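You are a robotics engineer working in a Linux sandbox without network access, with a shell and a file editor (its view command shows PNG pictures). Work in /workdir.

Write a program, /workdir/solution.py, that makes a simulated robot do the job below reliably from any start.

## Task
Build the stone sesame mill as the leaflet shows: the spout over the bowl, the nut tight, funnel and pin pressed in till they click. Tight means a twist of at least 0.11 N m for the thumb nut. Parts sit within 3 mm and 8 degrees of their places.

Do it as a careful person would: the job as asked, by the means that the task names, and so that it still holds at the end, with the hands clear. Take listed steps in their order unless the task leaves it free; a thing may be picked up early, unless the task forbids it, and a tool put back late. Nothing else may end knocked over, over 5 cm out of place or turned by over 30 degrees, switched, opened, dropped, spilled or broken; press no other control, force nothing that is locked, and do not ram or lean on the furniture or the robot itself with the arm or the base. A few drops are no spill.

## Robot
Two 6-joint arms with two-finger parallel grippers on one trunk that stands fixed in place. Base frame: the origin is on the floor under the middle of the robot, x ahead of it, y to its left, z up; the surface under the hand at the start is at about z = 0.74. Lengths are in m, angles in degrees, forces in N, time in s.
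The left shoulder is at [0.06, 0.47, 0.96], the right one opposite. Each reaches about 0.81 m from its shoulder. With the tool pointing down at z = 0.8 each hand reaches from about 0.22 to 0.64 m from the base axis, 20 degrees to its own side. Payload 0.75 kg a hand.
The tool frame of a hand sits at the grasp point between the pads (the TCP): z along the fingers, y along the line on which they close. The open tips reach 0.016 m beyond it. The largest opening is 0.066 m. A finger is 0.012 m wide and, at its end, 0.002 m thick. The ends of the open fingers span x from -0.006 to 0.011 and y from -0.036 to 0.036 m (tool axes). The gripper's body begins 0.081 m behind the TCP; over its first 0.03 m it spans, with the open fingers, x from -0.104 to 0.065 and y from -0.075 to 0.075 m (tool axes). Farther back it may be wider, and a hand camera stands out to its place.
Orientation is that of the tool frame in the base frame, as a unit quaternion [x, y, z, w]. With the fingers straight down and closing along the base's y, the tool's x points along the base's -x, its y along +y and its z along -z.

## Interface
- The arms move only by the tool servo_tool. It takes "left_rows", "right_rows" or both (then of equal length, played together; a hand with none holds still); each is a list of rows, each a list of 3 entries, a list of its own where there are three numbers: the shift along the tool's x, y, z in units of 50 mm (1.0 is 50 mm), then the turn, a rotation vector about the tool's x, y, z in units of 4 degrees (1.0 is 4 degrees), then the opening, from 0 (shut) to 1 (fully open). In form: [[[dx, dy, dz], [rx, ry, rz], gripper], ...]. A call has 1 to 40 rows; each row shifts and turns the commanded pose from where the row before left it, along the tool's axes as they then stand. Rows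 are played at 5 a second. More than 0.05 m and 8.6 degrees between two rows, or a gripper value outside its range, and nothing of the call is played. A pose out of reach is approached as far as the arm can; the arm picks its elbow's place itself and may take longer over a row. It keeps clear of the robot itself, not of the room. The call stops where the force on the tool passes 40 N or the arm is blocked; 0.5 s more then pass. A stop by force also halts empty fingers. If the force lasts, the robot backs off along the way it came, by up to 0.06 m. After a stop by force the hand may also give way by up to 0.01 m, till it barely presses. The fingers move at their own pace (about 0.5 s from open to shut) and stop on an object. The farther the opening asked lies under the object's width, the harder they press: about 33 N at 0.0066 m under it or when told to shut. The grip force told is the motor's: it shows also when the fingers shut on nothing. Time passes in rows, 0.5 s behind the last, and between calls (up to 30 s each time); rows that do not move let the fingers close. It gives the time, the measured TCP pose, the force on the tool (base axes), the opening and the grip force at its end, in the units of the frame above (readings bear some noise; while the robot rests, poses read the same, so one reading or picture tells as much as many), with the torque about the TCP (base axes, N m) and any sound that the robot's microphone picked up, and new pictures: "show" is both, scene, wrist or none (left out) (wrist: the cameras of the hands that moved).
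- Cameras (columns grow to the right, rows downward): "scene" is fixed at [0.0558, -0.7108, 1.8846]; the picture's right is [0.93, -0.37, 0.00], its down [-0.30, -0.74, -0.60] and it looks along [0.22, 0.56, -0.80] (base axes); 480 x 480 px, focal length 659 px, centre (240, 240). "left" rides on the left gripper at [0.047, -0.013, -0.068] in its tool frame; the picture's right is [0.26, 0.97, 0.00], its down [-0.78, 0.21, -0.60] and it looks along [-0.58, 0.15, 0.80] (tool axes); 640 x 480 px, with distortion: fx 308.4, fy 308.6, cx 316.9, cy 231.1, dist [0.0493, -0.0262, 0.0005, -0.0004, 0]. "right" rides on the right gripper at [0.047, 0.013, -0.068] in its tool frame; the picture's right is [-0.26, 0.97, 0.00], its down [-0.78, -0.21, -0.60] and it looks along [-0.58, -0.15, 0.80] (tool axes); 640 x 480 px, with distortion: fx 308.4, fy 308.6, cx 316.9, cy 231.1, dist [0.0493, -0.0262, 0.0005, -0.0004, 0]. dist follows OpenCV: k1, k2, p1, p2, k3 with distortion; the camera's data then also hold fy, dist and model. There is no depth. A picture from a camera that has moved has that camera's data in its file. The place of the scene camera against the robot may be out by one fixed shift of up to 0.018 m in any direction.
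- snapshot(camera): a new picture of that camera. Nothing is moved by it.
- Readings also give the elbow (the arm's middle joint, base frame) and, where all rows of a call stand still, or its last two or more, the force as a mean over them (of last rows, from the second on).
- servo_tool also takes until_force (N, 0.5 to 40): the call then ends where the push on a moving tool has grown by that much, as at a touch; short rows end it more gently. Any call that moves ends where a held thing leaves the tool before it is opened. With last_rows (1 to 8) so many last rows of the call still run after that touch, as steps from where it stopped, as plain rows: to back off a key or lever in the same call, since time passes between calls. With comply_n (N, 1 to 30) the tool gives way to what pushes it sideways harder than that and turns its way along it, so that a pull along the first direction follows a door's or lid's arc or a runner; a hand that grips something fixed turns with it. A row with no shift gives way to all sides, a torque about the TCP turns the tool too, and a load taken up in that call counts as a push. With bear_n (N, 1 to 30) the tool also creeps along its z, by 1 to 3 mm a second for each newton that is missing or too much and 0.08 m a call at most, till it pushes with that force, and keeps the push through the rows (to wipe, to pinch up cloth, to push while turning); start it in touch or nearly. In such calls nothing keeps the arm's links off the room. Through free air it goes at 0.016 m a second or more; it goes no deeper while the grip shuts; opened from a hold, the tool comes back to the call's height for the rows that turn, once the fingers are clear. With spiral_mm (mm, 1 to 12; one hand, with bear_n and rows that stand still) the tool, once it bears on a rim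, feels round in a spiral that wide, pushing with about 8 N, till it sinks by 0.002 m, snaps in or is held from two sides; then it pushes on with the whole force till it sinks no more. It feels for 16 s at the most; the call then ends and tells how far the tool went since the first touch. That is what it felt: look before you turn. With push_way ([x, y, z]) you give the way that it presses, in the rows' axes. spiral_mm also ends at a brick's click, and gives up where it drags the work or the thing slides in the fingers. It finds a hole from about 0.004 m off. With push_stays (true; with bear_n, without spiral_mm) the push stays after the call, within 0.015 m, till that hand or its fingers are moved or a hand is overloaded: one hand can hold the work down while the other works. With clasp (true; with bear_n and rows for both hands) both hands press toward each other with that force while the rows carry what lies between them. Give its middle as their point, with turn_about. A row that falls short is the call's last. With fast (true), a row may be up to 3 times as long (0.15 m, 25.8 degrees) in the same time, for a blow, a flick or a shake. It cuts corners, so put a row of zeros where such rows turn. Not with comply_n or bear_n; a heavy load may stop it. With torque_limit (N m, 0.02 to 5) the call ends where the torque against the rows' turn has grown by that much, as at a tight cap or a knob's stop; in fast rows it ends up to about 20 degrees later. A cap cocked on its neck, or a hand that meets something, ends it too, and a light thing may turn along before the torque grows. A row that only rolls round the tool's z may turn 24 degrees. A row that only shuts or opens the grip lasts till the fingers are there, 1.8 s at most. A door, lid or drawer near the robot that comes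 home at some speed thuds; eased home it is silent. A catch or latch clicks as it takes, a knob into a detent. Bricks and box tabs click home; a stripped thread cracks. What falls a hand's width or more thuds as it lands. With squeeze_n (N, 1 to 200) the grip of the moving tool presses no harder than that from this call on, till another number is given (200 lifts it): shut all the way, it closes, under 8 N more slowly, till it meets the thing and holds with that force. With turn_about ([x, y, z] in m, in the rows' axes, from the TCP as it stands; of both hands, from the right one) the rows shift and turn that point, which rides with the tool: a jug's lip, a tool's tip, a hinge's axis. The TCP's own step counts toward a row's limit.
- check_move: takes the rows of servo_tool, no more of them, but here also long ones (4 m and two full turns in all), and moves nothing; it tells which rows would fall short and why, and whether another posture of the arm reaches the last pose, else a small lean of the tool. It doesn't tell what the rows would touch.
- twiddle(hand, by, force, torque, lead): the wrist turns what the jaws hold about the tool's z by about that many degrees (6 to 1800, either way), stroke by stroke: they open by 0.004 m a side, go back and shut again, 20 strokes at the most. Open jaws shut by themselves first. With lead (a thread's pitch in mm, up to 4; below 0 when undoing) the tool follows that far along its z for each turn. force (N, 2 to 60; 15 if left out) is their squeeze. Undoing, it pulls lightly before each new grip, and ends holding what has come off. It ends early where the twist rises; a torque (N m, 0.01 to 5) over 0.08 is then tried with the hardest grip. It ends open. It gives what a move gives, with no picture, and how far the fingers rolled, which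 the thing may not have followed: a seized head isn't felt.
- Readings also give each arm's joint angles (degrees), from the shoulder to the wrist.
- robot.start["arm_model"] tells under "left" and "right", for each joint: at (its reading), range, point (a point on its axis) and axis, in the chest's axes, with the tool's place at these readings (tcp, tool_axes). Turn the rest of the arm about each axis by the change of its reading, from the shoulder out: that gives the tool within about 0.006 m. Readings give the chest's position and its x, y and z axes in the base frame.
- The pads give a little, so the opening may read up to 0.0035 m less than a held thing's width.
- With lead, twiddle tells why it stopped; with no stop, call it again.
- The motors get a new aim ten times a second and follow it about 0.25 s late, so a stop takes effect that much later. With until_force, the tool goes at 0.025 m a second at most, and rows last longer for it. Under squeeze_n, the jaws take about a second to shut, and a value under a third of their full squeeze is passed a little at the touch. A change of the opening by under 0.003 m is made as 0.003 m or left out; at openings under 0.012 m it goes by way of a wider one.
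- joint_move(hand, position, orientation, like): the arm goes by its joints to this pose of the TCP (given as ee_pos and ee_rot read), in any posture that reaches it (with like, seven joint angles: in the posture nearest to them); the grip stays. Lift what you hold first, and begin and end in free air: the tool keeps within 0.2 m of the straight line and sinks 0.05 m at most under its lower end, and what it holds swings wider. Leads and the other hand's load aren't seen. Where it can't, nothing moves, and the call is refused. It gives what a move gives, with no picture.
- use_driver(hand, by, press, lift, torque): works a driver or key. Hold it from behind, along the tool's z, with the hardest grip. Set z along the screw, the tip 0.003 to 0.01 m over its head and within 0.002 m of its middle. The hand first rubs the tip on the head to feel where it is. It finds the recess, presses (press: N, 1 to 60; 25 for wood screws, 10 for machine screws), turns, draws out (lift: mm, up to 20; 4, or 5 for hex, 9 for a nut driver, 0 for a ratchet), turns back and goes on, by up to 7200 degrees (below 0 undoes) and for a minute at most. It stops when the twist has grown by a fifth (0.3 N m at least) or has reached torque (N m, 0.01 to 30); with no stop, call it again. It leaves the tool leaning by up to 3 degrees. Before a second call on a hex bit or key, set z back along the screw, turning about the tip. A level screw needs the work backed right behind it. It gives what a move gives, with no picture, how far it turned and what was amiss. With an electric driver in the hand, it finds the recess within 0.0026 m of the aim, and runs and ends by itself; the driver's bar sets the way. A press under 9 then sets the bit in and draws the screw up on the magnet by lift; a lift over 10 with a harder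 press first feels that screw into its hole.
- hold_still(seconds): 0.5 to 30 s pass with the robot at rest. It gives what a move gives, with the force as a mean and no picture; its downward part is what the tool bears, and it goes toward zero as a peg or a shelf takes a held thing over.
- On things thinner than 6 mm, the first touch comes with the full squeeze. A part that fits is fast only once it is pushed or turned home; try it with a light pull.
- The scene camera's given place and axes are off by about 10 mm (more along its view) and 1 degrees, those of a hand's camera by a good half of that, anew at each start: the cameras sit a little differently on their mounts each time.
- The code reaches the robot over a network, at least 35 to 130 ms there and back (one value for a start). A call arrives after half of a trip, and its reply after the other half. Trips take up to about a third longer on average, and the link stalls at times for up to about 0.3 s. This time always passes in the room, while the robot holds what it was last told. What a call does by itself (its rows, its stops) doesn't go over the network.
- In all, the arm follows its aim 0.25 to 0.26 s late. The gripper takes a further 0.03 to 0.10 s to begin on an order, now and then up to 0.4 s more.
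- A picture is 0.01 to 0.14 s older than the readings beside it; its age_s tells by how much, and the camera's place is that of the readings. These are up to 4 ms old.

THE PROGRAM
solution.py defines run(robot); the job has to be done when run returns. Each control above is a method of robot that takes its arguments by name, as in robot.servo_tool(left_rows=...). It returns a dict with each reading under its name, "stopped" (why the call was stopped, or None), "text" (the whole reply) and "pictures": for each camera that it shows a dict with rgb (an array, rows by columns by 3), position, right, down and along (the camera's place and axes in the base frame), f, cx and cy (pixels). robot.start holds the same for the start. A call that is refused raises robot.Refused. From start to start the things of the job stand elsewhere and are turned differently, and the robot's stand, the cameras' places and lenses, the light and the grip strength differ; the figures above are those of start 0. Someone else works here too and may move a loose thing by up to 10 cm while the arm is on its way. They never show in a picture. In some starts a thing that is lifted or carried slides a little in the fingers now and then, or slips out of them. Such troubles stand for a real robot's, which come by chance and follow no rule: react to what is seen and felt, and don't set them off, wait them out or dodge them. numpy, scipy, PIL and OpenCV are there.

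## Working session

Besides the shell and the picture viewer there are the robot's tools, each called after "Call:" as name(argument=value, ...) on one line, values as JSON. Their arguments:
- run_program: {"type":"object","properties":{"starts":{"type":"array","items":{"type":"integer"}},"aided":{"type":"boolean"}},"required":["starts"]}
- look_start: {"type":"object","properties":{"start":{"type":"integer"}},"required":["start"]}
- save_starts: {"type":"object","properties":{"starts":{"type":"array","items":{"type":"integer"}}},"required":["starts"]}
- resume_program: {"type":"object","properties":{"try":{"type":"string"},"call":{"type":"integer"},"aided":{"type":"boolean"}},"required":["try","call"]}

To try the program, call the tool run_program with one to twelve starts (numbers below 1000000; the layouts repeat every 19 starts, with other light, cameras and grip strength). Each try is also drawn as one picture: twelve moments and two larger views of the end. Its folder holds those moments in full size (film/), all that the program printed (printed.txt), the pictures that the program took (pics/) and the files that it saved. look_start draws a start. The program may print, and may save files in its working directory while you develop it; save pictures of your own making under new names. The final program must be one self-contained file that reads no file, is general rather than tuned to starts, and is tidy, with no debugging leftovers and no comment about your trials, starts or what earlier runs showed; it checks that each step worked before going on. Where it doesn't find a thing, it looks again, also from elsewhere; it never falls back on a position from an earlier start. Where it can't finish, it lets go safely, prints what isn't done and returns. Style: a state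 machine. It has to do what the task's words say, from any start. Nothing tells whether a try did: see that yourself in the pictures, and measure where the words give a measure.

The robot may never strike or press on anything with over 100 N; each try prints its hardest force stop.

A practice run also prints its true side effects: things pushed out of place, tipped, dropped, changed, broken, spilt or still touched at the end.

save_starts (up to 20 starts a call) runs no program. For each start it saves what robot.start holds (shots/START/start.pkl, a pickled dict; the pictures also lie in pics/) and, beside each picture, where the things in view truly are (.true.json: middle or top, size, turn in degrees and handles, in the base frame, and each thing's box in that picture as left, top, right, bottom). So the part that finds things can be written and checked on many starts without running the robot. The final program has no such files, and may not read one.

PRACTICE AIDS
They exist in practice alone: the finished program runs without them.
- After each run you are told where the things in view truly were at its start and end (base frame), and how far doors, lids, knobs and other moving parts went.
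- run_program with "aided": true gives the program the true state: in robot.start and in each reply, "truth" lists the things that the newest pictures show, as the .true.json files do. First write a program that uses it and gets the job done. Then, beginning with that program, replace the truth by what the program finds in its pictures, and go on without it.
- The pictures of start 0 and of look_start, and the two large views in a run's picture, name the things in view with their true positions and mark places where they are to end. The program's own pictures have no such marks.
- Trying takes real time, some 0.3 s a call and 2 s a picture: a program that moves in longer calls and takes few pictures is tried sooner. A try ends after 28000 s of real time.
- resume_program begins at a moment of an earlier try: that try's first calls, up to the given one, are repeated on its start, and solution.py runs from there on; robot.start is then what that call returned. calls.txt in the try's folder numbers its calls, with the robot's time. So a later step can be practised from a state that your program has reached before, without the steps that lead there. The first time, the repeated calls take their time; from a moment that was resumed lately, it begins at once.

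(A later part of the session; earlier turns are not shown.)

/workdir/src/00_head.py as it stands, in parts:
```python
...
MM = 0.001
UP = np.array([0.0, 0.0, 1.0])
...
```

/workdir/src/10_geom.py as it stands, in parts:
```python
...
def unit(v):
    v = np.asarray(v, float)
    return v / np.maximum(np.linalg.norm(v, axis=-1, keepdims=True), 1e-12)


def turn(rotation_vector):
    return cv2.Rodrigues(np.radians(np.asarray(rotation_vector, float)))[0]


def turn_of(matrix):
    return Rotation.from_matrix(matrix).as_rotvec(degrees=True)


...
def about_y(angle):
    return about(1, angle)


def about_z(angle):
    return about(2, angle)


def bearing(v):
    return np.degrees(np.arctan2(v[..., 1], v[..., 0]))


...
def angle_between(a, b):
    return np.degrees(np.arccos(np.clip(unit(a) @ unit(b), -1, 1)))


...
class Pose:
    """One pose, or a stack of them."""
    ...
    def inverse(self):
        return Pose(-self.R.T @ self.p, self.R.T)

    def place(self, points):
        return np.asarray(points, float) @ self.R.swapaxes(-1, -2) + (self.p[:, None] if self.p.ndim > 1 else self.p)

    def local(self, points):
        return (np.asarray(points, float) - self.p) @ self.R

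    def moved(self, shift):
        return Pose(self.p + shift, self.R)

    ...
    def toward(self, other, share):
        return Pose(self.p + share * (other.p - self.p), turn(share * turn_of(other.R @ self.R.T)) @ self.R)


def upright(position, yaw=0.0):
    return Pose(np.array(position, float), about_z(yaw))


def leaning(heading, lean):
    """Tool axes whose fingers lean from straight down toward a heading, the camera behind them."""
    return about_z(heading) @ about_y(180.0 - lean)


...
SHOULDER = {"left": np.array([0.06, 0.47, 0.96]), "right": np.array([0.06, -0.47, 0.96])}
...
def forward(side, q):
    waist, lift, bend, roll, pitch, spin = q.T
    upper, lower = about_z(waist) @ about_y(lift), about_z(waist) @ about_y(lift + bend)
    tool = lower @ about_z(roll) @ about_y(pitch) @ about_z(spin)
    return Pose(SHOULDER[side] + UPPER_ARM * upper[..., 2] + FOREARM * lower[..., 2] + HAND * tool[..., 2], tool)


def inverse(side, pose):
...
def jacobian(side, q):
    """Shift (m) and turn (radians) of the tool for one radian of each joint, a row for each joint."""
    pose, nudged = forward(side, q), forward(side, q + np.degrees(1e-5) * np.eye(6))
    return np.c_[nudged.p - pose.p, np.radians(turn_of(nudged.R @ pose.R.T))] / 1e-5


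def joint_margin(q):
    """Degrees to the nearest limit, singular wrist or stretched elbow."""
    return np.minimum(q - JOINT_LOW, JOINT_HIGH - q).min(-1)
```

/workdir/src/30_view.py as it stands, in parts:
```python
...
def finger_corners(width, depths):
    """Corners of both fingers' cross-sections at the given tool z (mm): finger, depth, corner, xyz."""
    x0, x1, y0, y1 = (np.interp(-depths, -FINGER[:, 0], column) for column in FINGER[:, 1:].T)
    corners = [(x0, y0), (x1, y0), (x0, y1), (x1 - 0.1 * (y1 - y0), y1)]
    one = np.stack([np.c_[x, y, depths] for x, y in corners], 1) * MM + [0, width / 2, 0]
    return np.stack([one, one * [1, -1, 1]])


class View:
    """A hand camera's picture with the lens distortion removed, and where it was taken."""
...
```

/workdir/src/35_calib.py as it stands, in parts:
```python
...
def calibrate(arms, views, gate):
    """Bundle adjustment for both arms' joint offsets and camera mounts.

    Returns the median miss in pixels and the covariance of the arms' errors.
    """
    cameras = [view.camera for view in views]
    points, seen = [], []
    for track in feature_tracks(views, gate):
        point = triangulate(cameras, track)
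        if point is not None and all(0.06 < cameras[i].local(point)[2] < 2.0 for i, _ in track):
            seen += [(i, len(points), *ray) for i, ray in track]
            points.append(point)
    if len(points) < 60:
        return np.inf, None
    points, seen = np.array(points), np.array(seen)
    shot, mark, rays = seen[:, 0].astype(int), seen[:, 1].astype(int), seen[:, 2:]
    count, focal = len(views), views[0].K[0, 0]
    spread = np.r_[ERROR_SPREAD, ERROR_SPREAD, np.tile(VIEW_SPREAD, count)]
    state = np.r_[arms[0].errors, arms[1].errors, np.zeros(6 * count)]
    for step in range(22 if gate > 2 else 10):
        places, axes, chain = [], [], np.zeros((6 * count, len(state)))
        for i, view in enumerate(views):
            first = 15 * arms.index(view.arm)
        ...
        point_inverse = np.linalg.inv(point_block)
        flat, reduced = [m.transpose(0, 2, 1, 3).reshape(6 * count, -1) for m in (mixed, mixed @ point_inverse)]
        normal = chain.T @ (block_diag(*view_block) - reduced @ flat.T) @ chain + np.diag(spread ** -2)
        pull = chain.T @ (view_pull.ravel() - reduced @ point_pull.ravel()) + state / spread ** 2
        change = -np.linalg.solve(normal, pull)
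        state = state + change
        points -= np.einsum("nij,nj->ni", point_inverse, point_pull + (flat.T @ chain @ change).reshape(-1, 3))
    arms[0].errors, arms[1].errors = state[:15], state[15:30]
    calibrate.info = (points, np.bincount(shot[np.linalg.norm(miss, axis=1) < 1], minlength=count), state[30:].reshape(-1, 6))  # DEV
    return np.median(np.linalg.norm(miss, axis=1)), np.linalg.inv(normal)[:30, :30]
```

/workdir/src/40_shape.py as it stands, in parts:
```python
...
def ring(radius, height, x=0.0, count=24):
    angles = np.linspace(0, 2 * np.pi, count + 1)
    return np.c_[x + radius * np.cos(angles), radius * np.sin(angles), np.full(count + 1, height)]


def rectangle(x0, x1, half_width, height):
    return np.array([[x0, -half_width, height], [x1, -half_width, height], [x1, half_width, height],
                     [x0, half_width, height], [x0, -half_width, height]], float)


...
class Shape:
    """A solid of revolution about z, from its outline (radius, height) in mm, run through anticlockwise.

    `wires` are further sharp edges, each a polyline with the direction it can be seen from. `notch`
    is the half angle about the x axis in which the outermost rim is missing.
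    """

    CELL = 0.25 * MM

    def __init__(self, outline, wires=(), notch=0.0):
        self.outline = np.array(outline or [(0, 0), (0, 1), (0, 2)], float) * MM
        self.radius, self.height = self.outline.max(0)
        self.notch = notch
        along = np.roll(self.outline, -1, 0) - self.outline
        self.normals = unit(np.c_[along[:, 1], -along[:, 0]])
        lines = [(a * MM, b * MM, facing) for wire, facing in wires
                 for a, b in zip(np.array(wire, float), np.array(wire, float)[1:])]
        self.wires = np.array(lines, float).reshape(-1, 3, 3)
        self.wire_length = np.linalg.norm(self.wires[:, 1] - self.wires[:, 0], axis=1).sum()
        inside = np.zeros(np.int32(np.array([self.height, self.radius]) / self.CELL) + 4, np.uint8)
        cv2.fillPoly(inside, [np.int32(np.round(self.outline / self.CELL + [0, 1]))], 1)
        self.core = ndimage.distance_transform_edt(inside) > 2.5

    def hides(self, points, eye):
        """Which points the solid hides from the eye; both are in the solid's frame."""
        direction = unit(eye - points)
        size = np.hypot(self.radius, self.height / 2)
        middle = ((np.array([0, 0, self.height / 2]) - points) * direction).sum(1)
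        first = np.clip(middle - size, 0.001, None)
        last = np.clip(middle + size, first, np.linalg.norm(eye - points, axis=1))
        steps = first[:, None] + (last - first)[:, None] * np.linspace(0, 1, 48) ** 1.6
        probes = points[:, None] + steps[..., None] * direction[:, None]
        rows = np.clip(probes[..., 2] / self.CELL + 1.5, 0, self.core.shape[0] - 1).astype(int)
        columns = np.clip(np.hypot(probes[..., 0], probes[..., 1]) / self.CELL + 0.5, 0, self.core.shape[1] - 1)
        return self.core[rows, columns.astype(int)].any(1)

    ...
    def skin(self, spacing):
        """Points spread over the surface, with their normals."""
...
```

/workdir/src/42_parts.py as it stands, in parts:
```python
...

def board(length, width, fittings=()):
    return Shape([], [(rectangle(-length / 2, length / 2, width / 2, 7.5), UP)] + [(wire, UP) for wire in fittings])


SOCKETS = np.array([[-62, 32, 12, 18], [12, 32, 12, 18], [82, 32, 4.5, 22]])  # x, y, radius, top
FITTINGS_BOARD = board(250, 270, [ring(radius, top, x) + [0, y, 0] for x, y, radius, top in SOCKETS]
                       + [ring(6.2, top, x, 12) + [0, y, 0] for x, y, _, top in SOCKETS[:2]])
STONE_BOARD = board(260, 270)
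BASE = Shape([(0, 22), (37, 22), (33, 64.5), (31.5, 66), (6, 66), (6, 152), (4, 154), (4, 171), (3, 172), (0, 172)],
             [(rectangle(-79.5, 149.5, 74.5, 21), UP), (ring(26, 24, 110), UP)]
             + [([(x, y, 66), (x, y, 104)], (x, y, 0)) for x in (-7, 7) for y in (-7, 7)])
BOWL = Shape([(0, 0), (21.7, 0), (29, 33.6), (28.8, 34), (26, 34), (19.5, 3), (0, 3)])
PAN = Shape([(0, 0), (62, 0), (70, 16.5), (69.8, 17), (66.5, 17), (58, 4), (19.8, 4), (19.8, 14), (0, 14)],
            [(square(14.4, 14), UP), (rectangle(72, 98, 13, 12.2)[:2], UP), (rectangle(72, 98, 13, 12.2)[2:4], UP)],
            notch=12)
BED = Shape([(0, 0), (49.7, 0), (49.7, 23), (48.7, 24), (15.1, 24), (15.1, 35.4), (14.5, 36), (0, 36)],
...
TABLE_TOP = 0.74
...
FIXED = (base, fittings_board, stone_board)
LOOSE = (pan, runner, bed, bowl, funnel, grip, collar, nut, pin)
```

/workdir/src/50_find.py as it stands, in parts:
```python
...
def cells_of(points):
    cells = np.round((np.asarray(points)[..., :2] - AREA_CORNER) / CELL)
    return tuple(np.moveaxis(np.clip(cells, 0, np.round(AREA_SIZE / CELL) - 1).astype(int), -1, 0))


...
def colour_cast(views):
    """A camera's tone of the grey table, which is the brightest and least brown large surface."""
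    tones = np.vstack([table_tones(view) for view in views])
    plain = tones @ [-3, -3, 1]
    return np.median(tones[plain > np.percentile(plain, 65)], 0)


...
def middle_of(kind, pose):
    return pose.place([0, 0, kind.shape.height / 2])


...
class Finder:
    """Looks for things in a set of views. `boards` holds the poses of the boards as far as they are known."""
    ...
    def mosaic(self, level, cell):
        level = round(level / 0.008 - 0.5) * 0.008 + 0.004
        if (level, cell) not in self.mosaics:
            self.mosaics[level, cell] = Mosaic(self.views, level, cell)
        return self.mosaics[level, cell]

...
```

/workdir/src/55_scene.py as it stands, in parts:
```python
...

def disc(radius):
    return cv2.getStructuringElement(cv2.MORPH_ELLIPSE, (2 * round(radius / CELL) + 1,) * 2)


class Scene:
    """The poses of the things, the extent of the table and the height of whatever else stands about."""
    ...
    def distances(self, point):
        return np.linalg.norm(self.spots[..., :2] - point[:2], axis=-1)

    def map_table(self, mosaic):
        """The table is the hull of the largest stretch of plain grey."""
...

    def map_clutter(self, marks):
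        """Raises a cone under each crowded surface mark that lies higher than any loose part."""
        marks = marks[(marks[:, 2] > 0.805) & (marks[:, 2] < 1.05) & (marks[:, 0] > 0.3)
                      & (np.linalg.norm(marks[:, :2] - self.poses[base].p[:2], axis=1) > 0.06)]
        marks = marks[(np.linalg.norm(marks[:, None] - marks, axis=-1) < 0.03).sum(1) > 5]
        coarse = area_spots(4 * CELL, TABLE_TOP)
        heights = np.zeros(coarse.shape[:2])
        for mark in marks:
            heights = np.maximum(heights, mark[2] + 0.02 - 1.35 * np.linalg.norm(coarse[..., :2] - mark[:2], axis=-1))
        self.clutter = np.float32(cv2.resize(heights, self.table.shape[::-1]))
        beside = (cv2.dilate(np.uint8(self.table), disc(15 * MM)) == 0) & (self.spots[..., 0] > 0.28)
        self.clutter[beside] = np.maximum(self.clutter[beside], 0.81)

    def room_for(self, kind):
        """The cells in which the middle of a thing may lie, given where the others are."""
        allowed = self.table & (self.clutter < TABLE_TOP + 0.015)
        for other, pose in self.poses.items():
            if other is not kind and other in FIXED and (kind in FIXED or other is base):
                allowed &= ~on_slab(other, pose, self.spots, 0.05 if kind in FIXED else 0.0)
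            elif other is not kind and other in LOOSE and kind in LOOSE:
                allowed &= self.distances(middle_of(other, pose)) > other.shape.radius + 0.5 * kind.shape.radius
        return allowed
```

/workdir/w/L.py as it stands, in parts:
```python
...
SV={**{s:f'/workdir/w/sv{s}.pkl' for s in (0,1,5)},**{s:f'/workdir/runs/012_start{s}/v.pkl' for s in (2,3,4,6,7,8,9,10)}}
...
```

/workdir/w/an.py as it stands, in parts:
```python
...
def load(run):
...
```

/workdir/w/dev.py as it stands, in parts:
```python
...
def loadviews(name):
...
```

View /workdir/w/t0.png

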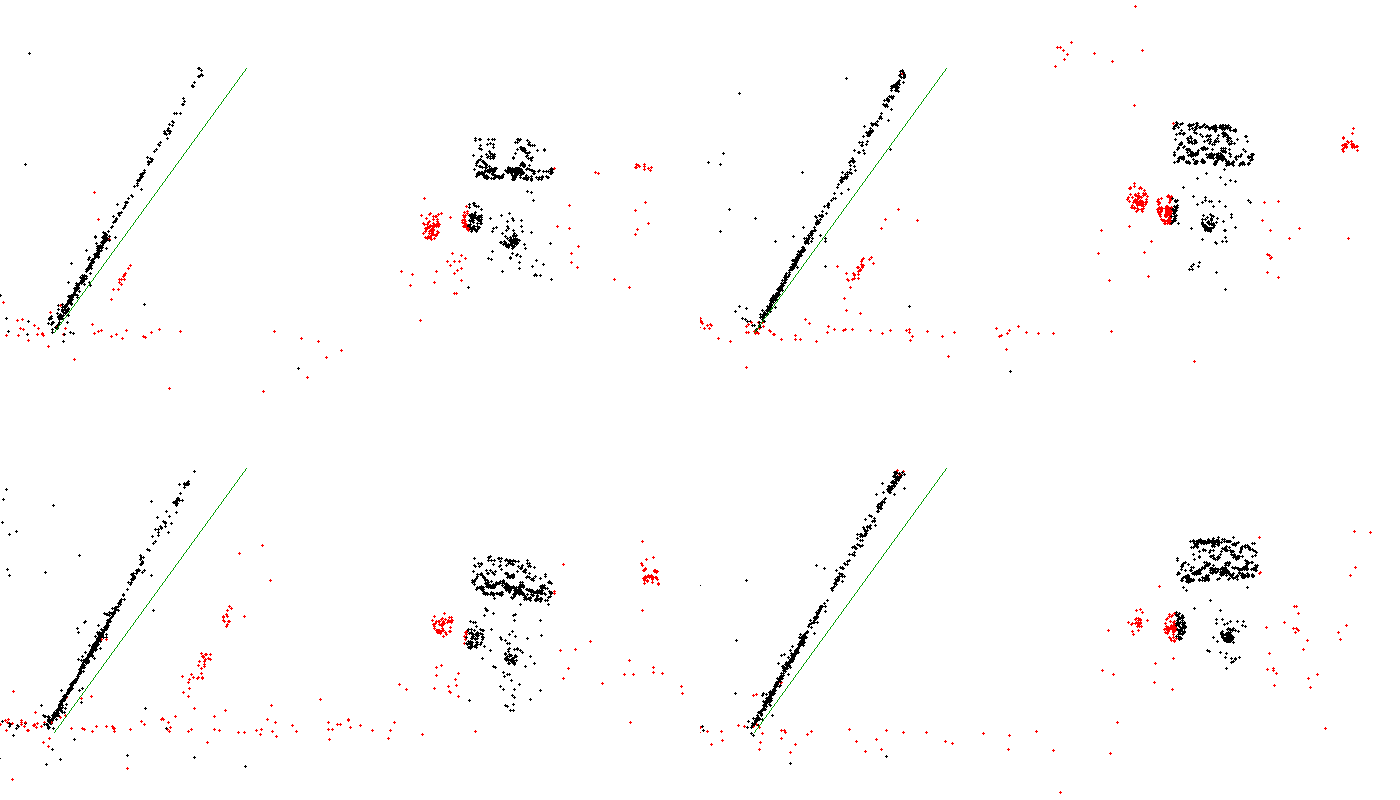

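```bash
cd /workdir; cat > src/20_arm.py <<'E'
# ---------------------------------------------------------------- one arm

FULL_OPENING = 0.066
CAMERA_PLACE = {"left": np.array([0.0475, -0.0126, -0.0678]), "right": np.array([0.0475, 0.0126, -0.0678])}
MIRROR = {"left": np.ones(6), "right": np.array([-1, 1, 1, -1, 1, -1])}
STIFFNESS = np.array([43.0, 265.0, 227.0, 10.5, 37.0, 10.4])  # N m per radian
FRICTION = np.array([0.13, 0.65, 0.28, 0.12, 0.12, 0.10])  # how far a joint trails its aim


def camera_axes(picture):
    axes = np.array([picture["right"], picture["down"], picture["along"]]).T
    return Rotation.from_matrix(axes).as_matrix()


class Arm:
    """Moves one arm in true coordinates, making up for its soft joints and their friction.

    `errors` holds six joint offsets, the camera's shift (mm) and turn on its mount, and the shoulder's
    shift (mm). `q` is the joint vector read and `goal` the one wanted; `aim` is the one commanded,
    which lies beyond it by the `sag` learnt so far and by the friction on each joint's `way`.
    """

    def __init__(self, robot, side):
        self.robot, self.side = robot, side
        self.errors, self.sag, self.way = np.zeros(15), np.zeros(6), np.zeros(6)
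        self.opening, self.load, self.adrift, self.cast = FULL_OPENING, 0.0, True, None
        self.read(robot.start)
        self.aim = self.goal = self.q
        picture, tool = robot.start["pictures"][side], forward(side, self.q)
        self.mount = Pose(CAMERA_PLACE[side], tool.R.T @ camera_axes(picture))
        self.picture_shift = picture["position"] - tool.place(self.mount.p)

    def read(self, reply):
        """The joint readings tell the tool's turn best, the tool's reading its place."""
        self.reply = reply
        angles = np.array(reply[self.side + "_joint angles"])[[0, 1, 3, 4, 5, 6]] * MIRROR[self.side] * MIRROR["right"]
        self.q = inverse(self.side, Pose(np.array(reply[self.side + "_ee_pos"]), forward(self.side, angles).R))
        self.width = reply[self.side + "_gripper_width"]

    def tool_at(self, q, errors=None):
        errors = self.errors if errors is None else errors
        return forward(self.side, q + errors[:6]).moved(errors[12:] * MM)

    def camera_mount(self, errors=None):
        errors = self.errors if errors is None else errors
        return Pose(self.mount.p + errors[6:9] * MM, turn(errors[9:12]) @ self.mount.R)

    def joints_for(self, pose):
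        return inverse(self.side, pose.moved(-self.errors[12:] * MM)) - self.errors[:6]

    @property
    def pose(self):
        return self.tool_at(self.q)

    @property
    def lag(self):
        """How far the tool is from where it is wanted."""
        return self.pose.p - self.tool_at(self.goal).p

    def snapshot(self):
        return View(self, self.robot.snapshot(camera=self.side)["pictures"][self.side])

    def between(self, start, end):
        """Joint vectors on the straight way in joint space, close enough together to be rows."""
        for count in itertools.count(1):
            postures = np.linspace(start, end, count + 1)
            poses = forward(self.side, postures)
            turns = turn_of(poses.R[:-1].swapaxes(1, 2) @ poses.R[1:])
            if np.linalg.norm(np.diff(poses.p, axis=0), axis=1).max() < 0.048 and np.linalg.norm(turns, axis=1).max() < 8.3:
                return list(postures[1:])

    def play(self, aims, **options):
        aims = [q for start, end in zip([self.aim] + aims, aims) for q in self.between(start, end)]
        for first in range(0, len(aims), 40):
            batch = aims[first:first + 40]
            poses = [forward(self.side, q) for q in [self.aim] + batch]
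            steps = [a.inverse() @ b for a, b in zip(poses, poses[1:])]
            rows = [[(s.p / 0.05).tolist(), (turn_of(s.R) / 4).tolist(), self.opening / FULL_OPENING] for s in steps]
            self.read(self.robot.servo_tool(**{self.side + "_rows": rows}, **options))
            self.aim = batch[-1]
            if self.reply["stopped"] or "out of reach" in self.reply["text"]:
                self.aim, self.goal, self.adrift = self.q, self.q, True
                return False
        return True

    def give(self, q, push=0.0, twist=0.0):
        """How far the joints yield while the tool bears its load, pushes down (N) and twists about the vertical (N m)."""
        return np.degrees(jacobian(self.side, q) @ [0, 0, self.load - push, 0, 0, twist] / STIFFNESS)

    def follow(self, postures, rest=1, push=0.0, twist=0.0):
        """Leads the joints through the postures, then rests for some rows. False if the robot stopped it."""
        aims, last = [], self.q
        for q in postures:
            moving = np.abs(q - last) > 0.035
            self.way, last = np.where(moving, np.sign(q - last), self.way), np.where(moving, q, last)
            aims.append(q + self.sag + self.way * FRICTION + self.give(q, push, twist))
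        self.goal = postures[-1]
        return self.play(aims + aims[-1:] * rest)

    def learn(self):
        """Takes what the joints miss their goal by as sag; only true in free air."""
        self.sag = self.aim - self.q - self.way * FRICTION - self.give(self.goal)

    def glide(self, pose, step=0.008, **options):
        """Moves the tool on a straight line."""
        start = self.tool_at(self.goal)
        count = int(max(np.linalg.norm(pose.p - start.p) / step, np.linalg.norm(turn_of(pose.R @ start.R.T)) / 4)) + 1
        return self.follow([self.joints_for(start.toward(pose, (k + 1) / count)) for k in range(count)], **options)

    def settle(self, across=0.5 * MM, along=1.0 * MM):
        """Corrects the aim, in free air, till the tool is this near its goal across and along the vertical."""
        for _ in range(8):
            self.learn()
            if np.hypot(*self.lag[:2]) < across and abs(self.lag[2]) < along:
                return
            before, miss = self.q, self.goal - self.q
            self.follow([self.goal])
            stuck = (np.abs(self.q - before) < 0.3 * np.abs(miss)) & (np.abs(miss) > 0.06)
            if stuck.any():
                self.play([self.aim + 0.3 * FRICTION * self.way * stuck])
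        self.learn()

    def grip(self, opening, squeeze=200.0):
        self.opening = float(np.clip(opening, 0.0, FULL_OPENING))
        self.play([self.aim] * 4, squeeze_n=squeeze)

    def anchor(self):
        """Makes the commanded pose known again after a stop has changed it."""
        pose = forward(self.side, self.aim)
        self.read(self.robot.joint_move(hand=self.side, position=pose.p.tolist(),
                                        orientation=Rotation.from_matrix(pose.R).as_quat().tolist()))
        self.sag, self.adrift = np.zeros(6), False


E
python - <<'E'
s=open('src/40_shape.py').read()
s=s.replace('''    `wires` are further sharp edges, each a polyline with the direction it can be seen from. `notch`
    is the half angle about the x axis in which the outermost rim is missing.
    """

    CELL = 0.25 * MM

    def __init__(self, outline, wires=(), notch=0.0):
''','''    `wires` are further sharp edges, each a polyline with the direction it can be seen from. `blocks` are
    further solids, each an upright prism: x, y, half length, half width, added radius, top. `notch` is the
    half angle about the x axis in which the outermost rim is missing.
    """

    CELL, HALO = 0.25 * MM, 0.04

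    def __init__(self, outline, wires=(), blocks=(), notch=0.0):
''')
s=s.replace('''        self.notch = notch
''','''        self.notch, self.blocks = notch, np.array(blocks, float).reshape(-1, 6) * MM
        self.extent = max([self.radius] + [np.hypot(abs(x) + a, abs(y) + b) + r for x, y, a, b, r, _ in self.blocks])
''')
s=s.replace('''        self.core = ndimage.distance_transform_edt(inside) > 2.5
''','''        self.core = ndimage.distance_transform_edt(inside) > 2.5
        halo = round(self.HALO / self.CELL)
        self.distances = np.float32(ndimage.distance_transform_edt(1 - np.pad(inside, ((halo, halo), (0, halo)))) * self.CELL)

    def gap(self, points):
        """Distances from points in the solid's frame to the solid, up to the halo's width."""
        x, y, z = points.T
        rows = np.clip((z + self.HALO) / self.CELL + 1.5, 0, self.distances.shape[0] - 1).astype(int)
        gap = self.distances[rows, np.minimum(np.hypot(x, y) / self.CELL + 0.5, self.distances.shape[1] - 1).astype(int)]
        for bx, by, length, width, radius, top in self.blocks:
            beside = np.hypot(np.maximum(np.abs(x - bx) - length, 0), np.maximum(np.abs(y - by) - width, 0)) - radius
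            gap = np.minimum(gap, np.hypot(np.maximum(beside, 0), np.maximum(np.maximum(z - top, -z), 0)))
        return gap
''')
open('src/40_shape.py','w').write(s)
s=open('src/42_parts.py').read()
s=s.replace('''def board(length, width, fittings=()):
    return Shape([], [(rectangle(-length / 2, length / 2, width / 2, 7.5), UP)] + [(wire, UP) for wire in fittings])


SOCKETS = np.array([[-62, 32, 12, 18], [12, 32, 12, 18], [82, 32, 4.5, 22]])  # x, y, radius, top
FITTINGS_BOARD = board(250, 270, [ring(radius, top, x) + [0, y, 0] for x, y, radius, top in SOCKETS]
                       + [ring(6.2, top, x, 12) + [0, y, 0] for x, y, _, top in SOCKETS[:2]])
''','''def board(length, width, posts=()):
    """A board with round posts on it, each given by x, y, radius and top."""
    return Shape([], [(rectangle(-length / 2, length / 2, width / 2, 7.5), UP)]
                 + [(ring(radius, top, x) + [0, y, 0], UP) for x, y, radius, top in posts],
                 [(0, 0, length / 2, width / 2, 0, 8)] + [(x, y, 0, 0, radius, top) for x, y, radius, top in posts])


FITTINGS_BOARD = board(250, 270, [(-62, 32, 12, 18), (-62, 32, 6.2, 18), (12, 32, 12, 18), (12, 32, 6.2, 18),
                                  (82, 32, 4.5, 22)])
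''')
s=s.replace('''for x in (-7, 7) for y in (-7, 7)])
''','''for x in (-7, 7) for y in (-7, 7)],
             [(35, 0, 115, 75, 0, 22), (0, 0, 7, 7, 0, 104)])
''')
s=s.replace('''            notch=12)''','''            [(82, 0, 16, 13, 0, 13)], notch=12)''')
open('src/42_parts.py','w').write(s)
s=open('src/35_calib.py').read()
s=s.replace('''    Returns the median miss in pixels and the covariance of the arms' errors.''','''    Returns the median miss in pixels and the places of the surface marks.''')
s=s.replace('''        return np.inf, None
''','''        return np.inf, np.zeros((0, 3))
''')
a=s.index('    calibrate.info')
s=s[:a]+'''    return np.median(np.linalg.norm(miss, axis=1)), points


'''
open('src/35_calib.py','w').write(s)
s=open('src/55_scene.py').read()
a=s.index('    def map_clutter'); b=s.index('    def room_for')
s=s[:a]+'''    def map_clutter(self, marks):
        """Raises a slope under each leaflet that the surface marks show, and a wall beside the table."""
        beside = (cv2.dilate(np.uint8(self.table), disc(15 * MM)) == 0) & (self.spots[..., 0] > 0.3)
        self.clutter = np.where(beside, 0.81, 0.0)
        marks = marks[(marks[:, 2] > 0.8) & (marks[:, 2] < 1.05) & (marks[:, 0] > 0.5) & (marks[:, 0] < 1.0)]
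        marks = marks[np.linalg.norm((marks - self.poses[base].p)[:, :2], axis=1) > 0.06]
        while len(marks) >= 12:
            frames = about_z(np.arange(-40.0, 41.0))
            feet = frames[:, :2, 0] @ marks[:, :2].T - (marks[:, 2] - TABLE_TOP) / LEAFLET_SLOPE
            votes = np.array([(np.abs(row[:, None] - row) < 4 * MM).sum(1) for row in feet])
            best, mark = np.unravel_index(votes.argmax(), votes.shape)
            if votes.max() < 12:
                break
            across = (marks @ frames[best])[:, 1]
            low, high = np.percentile(across[np.abs(feet[best] - feet[best, mark]) < 4 * MM], [2, 98]) + [-0.08, 0.08]
            depth, side, _ = np.moveaxis(self.spots @ frames[best], -1, 0)
            slope = TABLE_TOP + np.minimum(LEAFLET_SLOPE * (depth - feet[best, mark] + 3 * MM), 0.3)
            self.clutter = np.maximum(self.clutter, slope * (side > low) * (side < high))
            marks = marks[(across < low) | (across > high)]

    def gaps(self, points, skip=()):
        """Distances from points to the nearest obstacle, up to some centimetres."""
        gaps = np.minimum(points[:, 2] - TABLE_TOP, 0.5 * (points[:, 2] - self.clutter[cells_of(points)]))
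        for shoulder in SHOULDER.values():
            gaps = np.minimum(gaps, np.hypot(*(points - shoulder)[:, :2].T) - COLUMN_RADIUS)
        for kind, pose in self.poses.items():
            if kind not in skip:
                size = np.hypot(kind.shape.extent, kind.shape.height / 2) + 0.025
                top = max(pose.p[2], pose.place([0, 0, kind.shape.height])[2]) + 0.05
                near = np.flatnonzero(points[:, 2] < top)
                near = near[(np.abs(points[near, :2] - middle_of(kind, pose)[:2]) < size).all(1)]
                gaps[near] = np.minimum(gaps[near], kind.shape.gap(pose.local(points[near])))
        return gaps

    def clearance(self, poses, cloud, skip=()):
        """For each of a stack of poses, the room left round a cloud of points (x, y, z, margin) that rides on it."""
        points = poses.place(cloud[:, :3])
        return (self.gaps(points.reshape(-1, 3), skip).reshape(points.shape[:2]) - cloud[:, 3]).min(1)

'''+s[b:]
s=s.replace('''def disc(radius):''','''LEAFLET_SLOPE, COLUMN_RADIUS = 1.73, 0.09


def disc(radius):''')
open('src/55_scene.py','w').write(s)
E
cat > src/60_plan.py <<'E'
# ---------------------------------------------------------------- planning grasps and views

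HEADINGS = np.arange(0, 360, 10)
PAD_MIDDLE = 3 * MM
SIGHT = unit([-0.42, 0.0, 0.91])


def hand_cloud(width):
    """Points on the fingers, the gripper's body and the wrist, each with the room that it needs."""
    depths = np.array([16.5, 13, 9, 4, -1, -7, -13, -20, -28, -36, -44, -53, -62])
    corners = finger_corners(width, depths)
    fingers = np.concatenate([corners, (corners + corners[:, :, [1, 3, 0, 2]]) / 2], 2).reshape(-1, 3)
    face = [(x, y, -81) for x in np.linspace(-104, 65, 12) for y in np.linspace(-75, 75, 11)]
    back = [(x, y, -115) for x in np.linspace(-104, 65, 5) for y in np.linspace(-75, 75, 5)]
    wrist = np.vstack([ring(55, z, count=8) for z in (-160, -210)])
    body = np.vstack([face, back, wrist]) * MM
    return np.vstack([np.c_[fingers, 1 * MM + 0.07 * (16.5 * MM - fingers[:, 2])], np.c_[body, np.full(len(body), 9 * MM)]])


@dataclass(frozen=True)
class Hold:
    """How a part is held: with the fingers closing across its axis on a band of this width.

    `spots` pair a height on its axis with the tool z that meets it, in mm, the best first;
    `leans` are the angles between axis and fingers.
    """
    width: float
    spots: tuple
    leans: tuple
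    squeeze: float
    weight: float = 0.0

    @property
    def opening(self):
        return min(self.width + 0.013, FULL_OPENING)

    @cached_property
    def grasps(self):
        """Tool poses in the part's frame, by style and heading, and what speaks against each style."""
        styles = [(height * MM, depth * MM, lean, 0.08 * rank + 0.004 * abs(lean) + 0.1 * (lean < 0))
                  for rank, (height, depth) in enumerate(self.spots) for lean in self.leans]
        axes = np.array([leaning(HEADINGS, lean) for _, _, lean, _ in styles])
        places = np.array([UP * height - turns @ [PAD_MIDDLE, 0, depth] for turns, (height, depth, _, _) in zip(axes, styles)])
        return Pose(places.reshape(-1, 3), axes.reshape(-1, 3, 3)), np.array([style[3] for style in styles])


STEEP = (0, 10, 20, 28, 35, 40, 45, 50, -15, -28)
FLAT = STEEP + (57, 63, 70, -40, -48, -56)
HOLDS = {
    bowl: Hold(0.058, ((32, 4), (32, 8)), STEEP, 20, 0.6),
    pan: Hold(0.0396, ((11.5, 14), (13, 14)), STEEP, 200, 2.5),
    bed: Hold(0.0302, ((32, 13), (33.5, 13)), STEEP, 200, 5.0),
    runner: Hold(0.040, ((36.5, 12), (38.5, 12)), STEEP, 200, 6.0),
    collar: Hold(0.026, ((8, 13), (9.5, 13)), STEEP, 20),
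    nut: Hold(0.030, ((10, 11), (12, 13)), STEEP, 20),
    funnel: Hold(0.033, ((38, 9), (38, 12.5)), FLAT, 20),
    pin: Hold(0.010, ((30, 12.5), (40, 12.5), (40, 14)), FLAT, 200),
    grip: Hold(0.0222, ((33, 8), (36, 12)), FLAT, 20),
}


def squared(kind, pose):
    """A round part's pose, turned about its own axis so that its y is level."""
    if kind.period:
        return pose
    return Pose(pose.p, about_z(bearing(pose.axis)) @ about_y(angle_between(pose.axis, UP)))


class Planner:
    def __init__(self, arms, scene):
        self.arms, self.scene = arms, scene

    def rise(self, kind, pose):
        """How far a part has to be lifted from a pose to be free of all beneath it."""
        points = pose.place(kind.shape.skin(4 * MM)[0])
        lifts = np.arange(0.03, 0.16, 0.004)
        blocked = [lift for lift in lifts if self.scene.gaps(points + lift * UP, [kind]).min() < 0.014]
        return max(blocked, default=0.03) + 0.004

    def merits(self, kind, pose):
        """How well each arm can take or leave a part at a pose, by style and heading; 0 or less where it can't."""
        hold, rise = HOLDS[kind], self.rise(kind, pose)
        tools = pose @ hold.grasps[0]
        reach = []
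        for arm in self.arms:
            low, high = arm.joints_for(tools), arm.joints_for(tools.moved(rise * UP))
            margin = np.minimum(joint_margin(low), joint_margin(high))
            reach.append(np.where(np.abs(low - high).max(1) < 50, np.minimum(margin / 15, 1), -1))
        room, chosen = np.full(len(tools.p), -1.0), np.flatnonzero(np.max(reach, 0) > 0)
        wide, shut = hand_cloud(hold.opening), hand_cloud(hold.width)
        own = kind.shape.gap(hold.grasps[0][chosen].place(wide[:, :3]).reshape(-1, 3)).reshape(len(chosen), len(wide))
        room[chosen] = (own - wide[:, 3]).min(1)
        for cloud, lift in ((wide, 0.0), (shut, 0.0), (wide, 0.012), (wide, 0.028)):
            chosen = chosen[room[chosen] > 0]
            room[chosen] = np.minimum(room[chosen], self.scene.clearance(tools[chosen].moved(lift * UP), cloud, [kind]))
        room, reach = np.minimum(room / (1.5 * MM), 1), np.array(reach)
        return np.where((room > 0) & (reach > 0), 1 + np.sqrt(np.abs(room)) + np.sqrt(np.abs(reach)), -9).reshape(2, -1, len(HEADINGS))

    def pair(self, kind, taking, leaving):
        """The best grasp for a move, given the merits at both ends: worth, arm, grasp and the part's turn on the way."""
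        turns = np.arange(0, len(HEADINGS), (kind.period or 10) // 10)
        leaving = np.stack([np.roll(leaving, -k, 2) for k in turns], -1)
        worth = taking[..., None] + leaving - HOLDS[kind].grasps[1][:, None, None]
        arm, style, heading, k = np.unravel_index(worth.argmax(), worth.shape)
        return worth.max(), self.arms[arm], HOLDS[kind].grasps[0][style * len(HEADINGS) + heading], 10.0 * turns[k]

    def direct(self, kind, goal):
        pose = self.scene.poses[kind] = squared(kind, self.scene.poses[kind])
        worth, arm, grasp, spin = self.pair(kind, self.merits(kind, pose), self.merits(kind, goal))
        return worth, arm, grasp, goal @ upright([0, 0, 0], spin)

    def vantages(self, arm, target, distance, wishes):
        """For each wished heading (from the arm's own) and lean, the nearest free tool pose that shows the target."""
        headings, leans, scales = (grid.ravel() for grid in np.meshgrid(np.arange(-90, 91, 10), np.arange(-25, 56, 5), [1, 1.25, 1.6]))
        axes = leaning(bearing(target - SHOULDER[arm.side]) + headings, leans)
        tools = Pose(target - (axes @ (CAMERA_PLACE[arm.side] + distance * scales[:, None] * SIGHT)[..., None])[..., 0], axes)
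        free = np.flatnonzero(joint_margin(arm.joints_for(tools)) > 3)
        free = free[self.scene.clearance(tools[free], hand_cloud(FULL_OPENING)) > 0.015]
        chosen = [free[np.argmin(np.hypot(headings[free] - heading, leans[free] - lean) + 50 * scales[free])]
                  for heading, lean in wishes if len(free)]
        return [tools[k] for k in dict.fromkeys(chosen)]

    def route(self, arm, end, cloud, skip=(), pace=1.0):
        """Postures that ease from the present one to another, arching over whatever stands between."""
        count = int(1.3 * len(arm.between(arm.goal, end)) / pace) + 2
        shares = (1 - np.cos(np.linspace(0, np.pi, count + 1)))[:, None] / 2
        arch, best = np.sqrt(np.abs(np.sin(np.pi * shares))) * [0, -1, 0, 0, 0, 0], None
        for height in (0, 2, 4, 7, 10, 14, 19, 25):
            postures = arm.goal + shares * (end - arm.goal) + height * arch
            tools = arm.tool_at(postures)
            room = self.scene.clearance(tools, cloud, skip)
            gone = [np.linalg.norm(tools.p - tools.p[k], axis=1) for k in (0, -1)]
            spare = (room - np.minimum(0.02, np.minimum(room[0] + 0.1 * gone[0], room[-1] + 0.1 * gone[1]))).min()
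            if best is None or spare > best[0]:
                best = spare, postures[1:]
            if spare > -2 * MM:
                break
        return best[1]


E
cat > w/t.py <<'E'
exec(open('w/L.py').read())
GT=pickle.load(open('w/gt.pkl','rb'))
for s in map(int,sys.argv[1:]):
    arms,V,D=loadviews(SV[s]); V=V[:18]
    for a in arms.values(): a.cast=colour_cast([v for v in V if v.arm is a])
    sc=Scene(); F=Finder(V,{}); sc.map_table(F.mosaic(.74,CELL))
    for k in FIXED+LOOSE: sc.poses[k]=Pose(*GT[s][next(n for n in GT[s] if globals()[n] is k.shape)])
    sc.map_clutter(D['points']); P=Planner([arms['left'],arms['right']],sc); B=sc.poses[base]; line=''; t0=time.time()
    for k,x,z in ((bowl,110,22),(pan,0,66),(bed,0,80),(runner,0,104),(collar,0,146),(nut,0,158),(funnel,-36,120),(pin,36,120),(grip,36,136)):
        goal=B@upright([x*MM,0,z*MM]); w,arm,g,goal2=P.direct(k,goal)
        mt,ml=P.merits(k,sc.poses[k]),P.merits(k,goal)
        lean=angle_between(g.axis,-UP)*np.sign(-g.R[2,0] or 1)
        line+=' | %s '%k.name.split()[-1][:4]+('%.1f %s%.0f'%(w,arm.side[0],lean) if w>0 else 'NO t%d,%d l%d,%d'%(*(mt>0).sum((1,2)),*(ml>0).sum((1,2))))
        sc.poses[k]=goal
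    print(s,line,'%.0fs'%(time.time()-t0),flush=True)
E
export OMP_NUM_THREADS=1; python w/t.py 0 1 2 3 4 5 6 7 8 9 10
```

```text
0  | bowl 5.9 r20 | pan 5.9 l28 | ston 5.9 l20 | ston 5.8 l-15 | coll 5.8 r35 | nut 5.8 r35 | funn NO t0,0 l23,0 | pin NO t0,0 l542,238 | grip 5.9 r35 8s
1  | bowl 6.0 r10 | pan 5.0 l40 | ston 5.7 l45 | ston 5.7 l50 | coll 5.9 r20 | nut 5.9 r20 | funn 5.5 r63 | pin 5.9 r20 | grip 5.9 r20 9s
2  | bowl 5.5 r40 | pan 5.9 l28 | ston 5.8 l28 | ston 5.8 l28 | coll 5.7 r45 | nut 5.9 l20 | funn NO t0,0 l181,0 | pin 5.4 r70 | grip 5.8 r40 7s
3  | bowl 6.0 r0 | pan 5.9 l28 | ston 6.0 l10 | ston 6.0 l10 | coll 5.9 r20 | nut 6.0 l10 | funn 5.7 r35 | pin 5.3 r70 | grip 5.9 r20 9s
4  | bowl 5.9 r20 | pan 5.9 l28 | ston 5.9 l20 | ston 6.0 l10 | coll 6.0 l0 | nut 5.8 r40 | funn 5.5 r63 | pin NO t0,0 l188,321 | grip 5.9 r35 8s
5  | bowl 5.9 r35 | pan 5.9 l28 | ston 5.9 l20 | ston 5.8 l-15 | coll 5.8 l28 | nut 5.8 r50 | funn 5.8 l50 | pin 5.0 r70 | grip 5.8 r45 7s
6  | bowl 5.7 r40 | pan 5.9 l28 | ston 5.8 l28 | ston 5.8 l28 | coll 5.9 r20 | nut 5.9 r20 | funn NO t0,0 l200,161 | pin 5.0 r70 | grip 5.8 r35 6s
7  | bowl 5.9 r20 | pan 5.9 l28 | ston 6.0 l10 | ston 6.0 l10 | coll 5.7 r45 | nut 5.8 r45 | funn 5.2 r63 | pin 5.7 r70 | grip 5.8 r35 7s
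8  | bowl 6.0 r0 | pan 5.8 l35 | ston 5.8 l35 | ston 5.8 l35 | coll 5.8 r20 | nut 5.9 r20 | funn 5.5 r63 | pin 5.4 r70 | grip 5.9 r20 8s
9  | bowl 6.0 r10 | pan 5.9 l28 | ston 6.0 l10 | ston 6.0 l10 | coll 5.8 r28 | nut 5.9 r28 | funn 5.5 r63 | pin 5.6 r70 | grip 5.9 r28 8s
10  | bowl 6.0 l0 | pan 5.9 l28 | ston 5.9 l20 | ston 5.8 l-15 | coll 5.9 r20 | nut 5.9 r20 | funn 5.5 r63 | pin NO t0,0 l459,349 | grip 5.9 r20 8s
```

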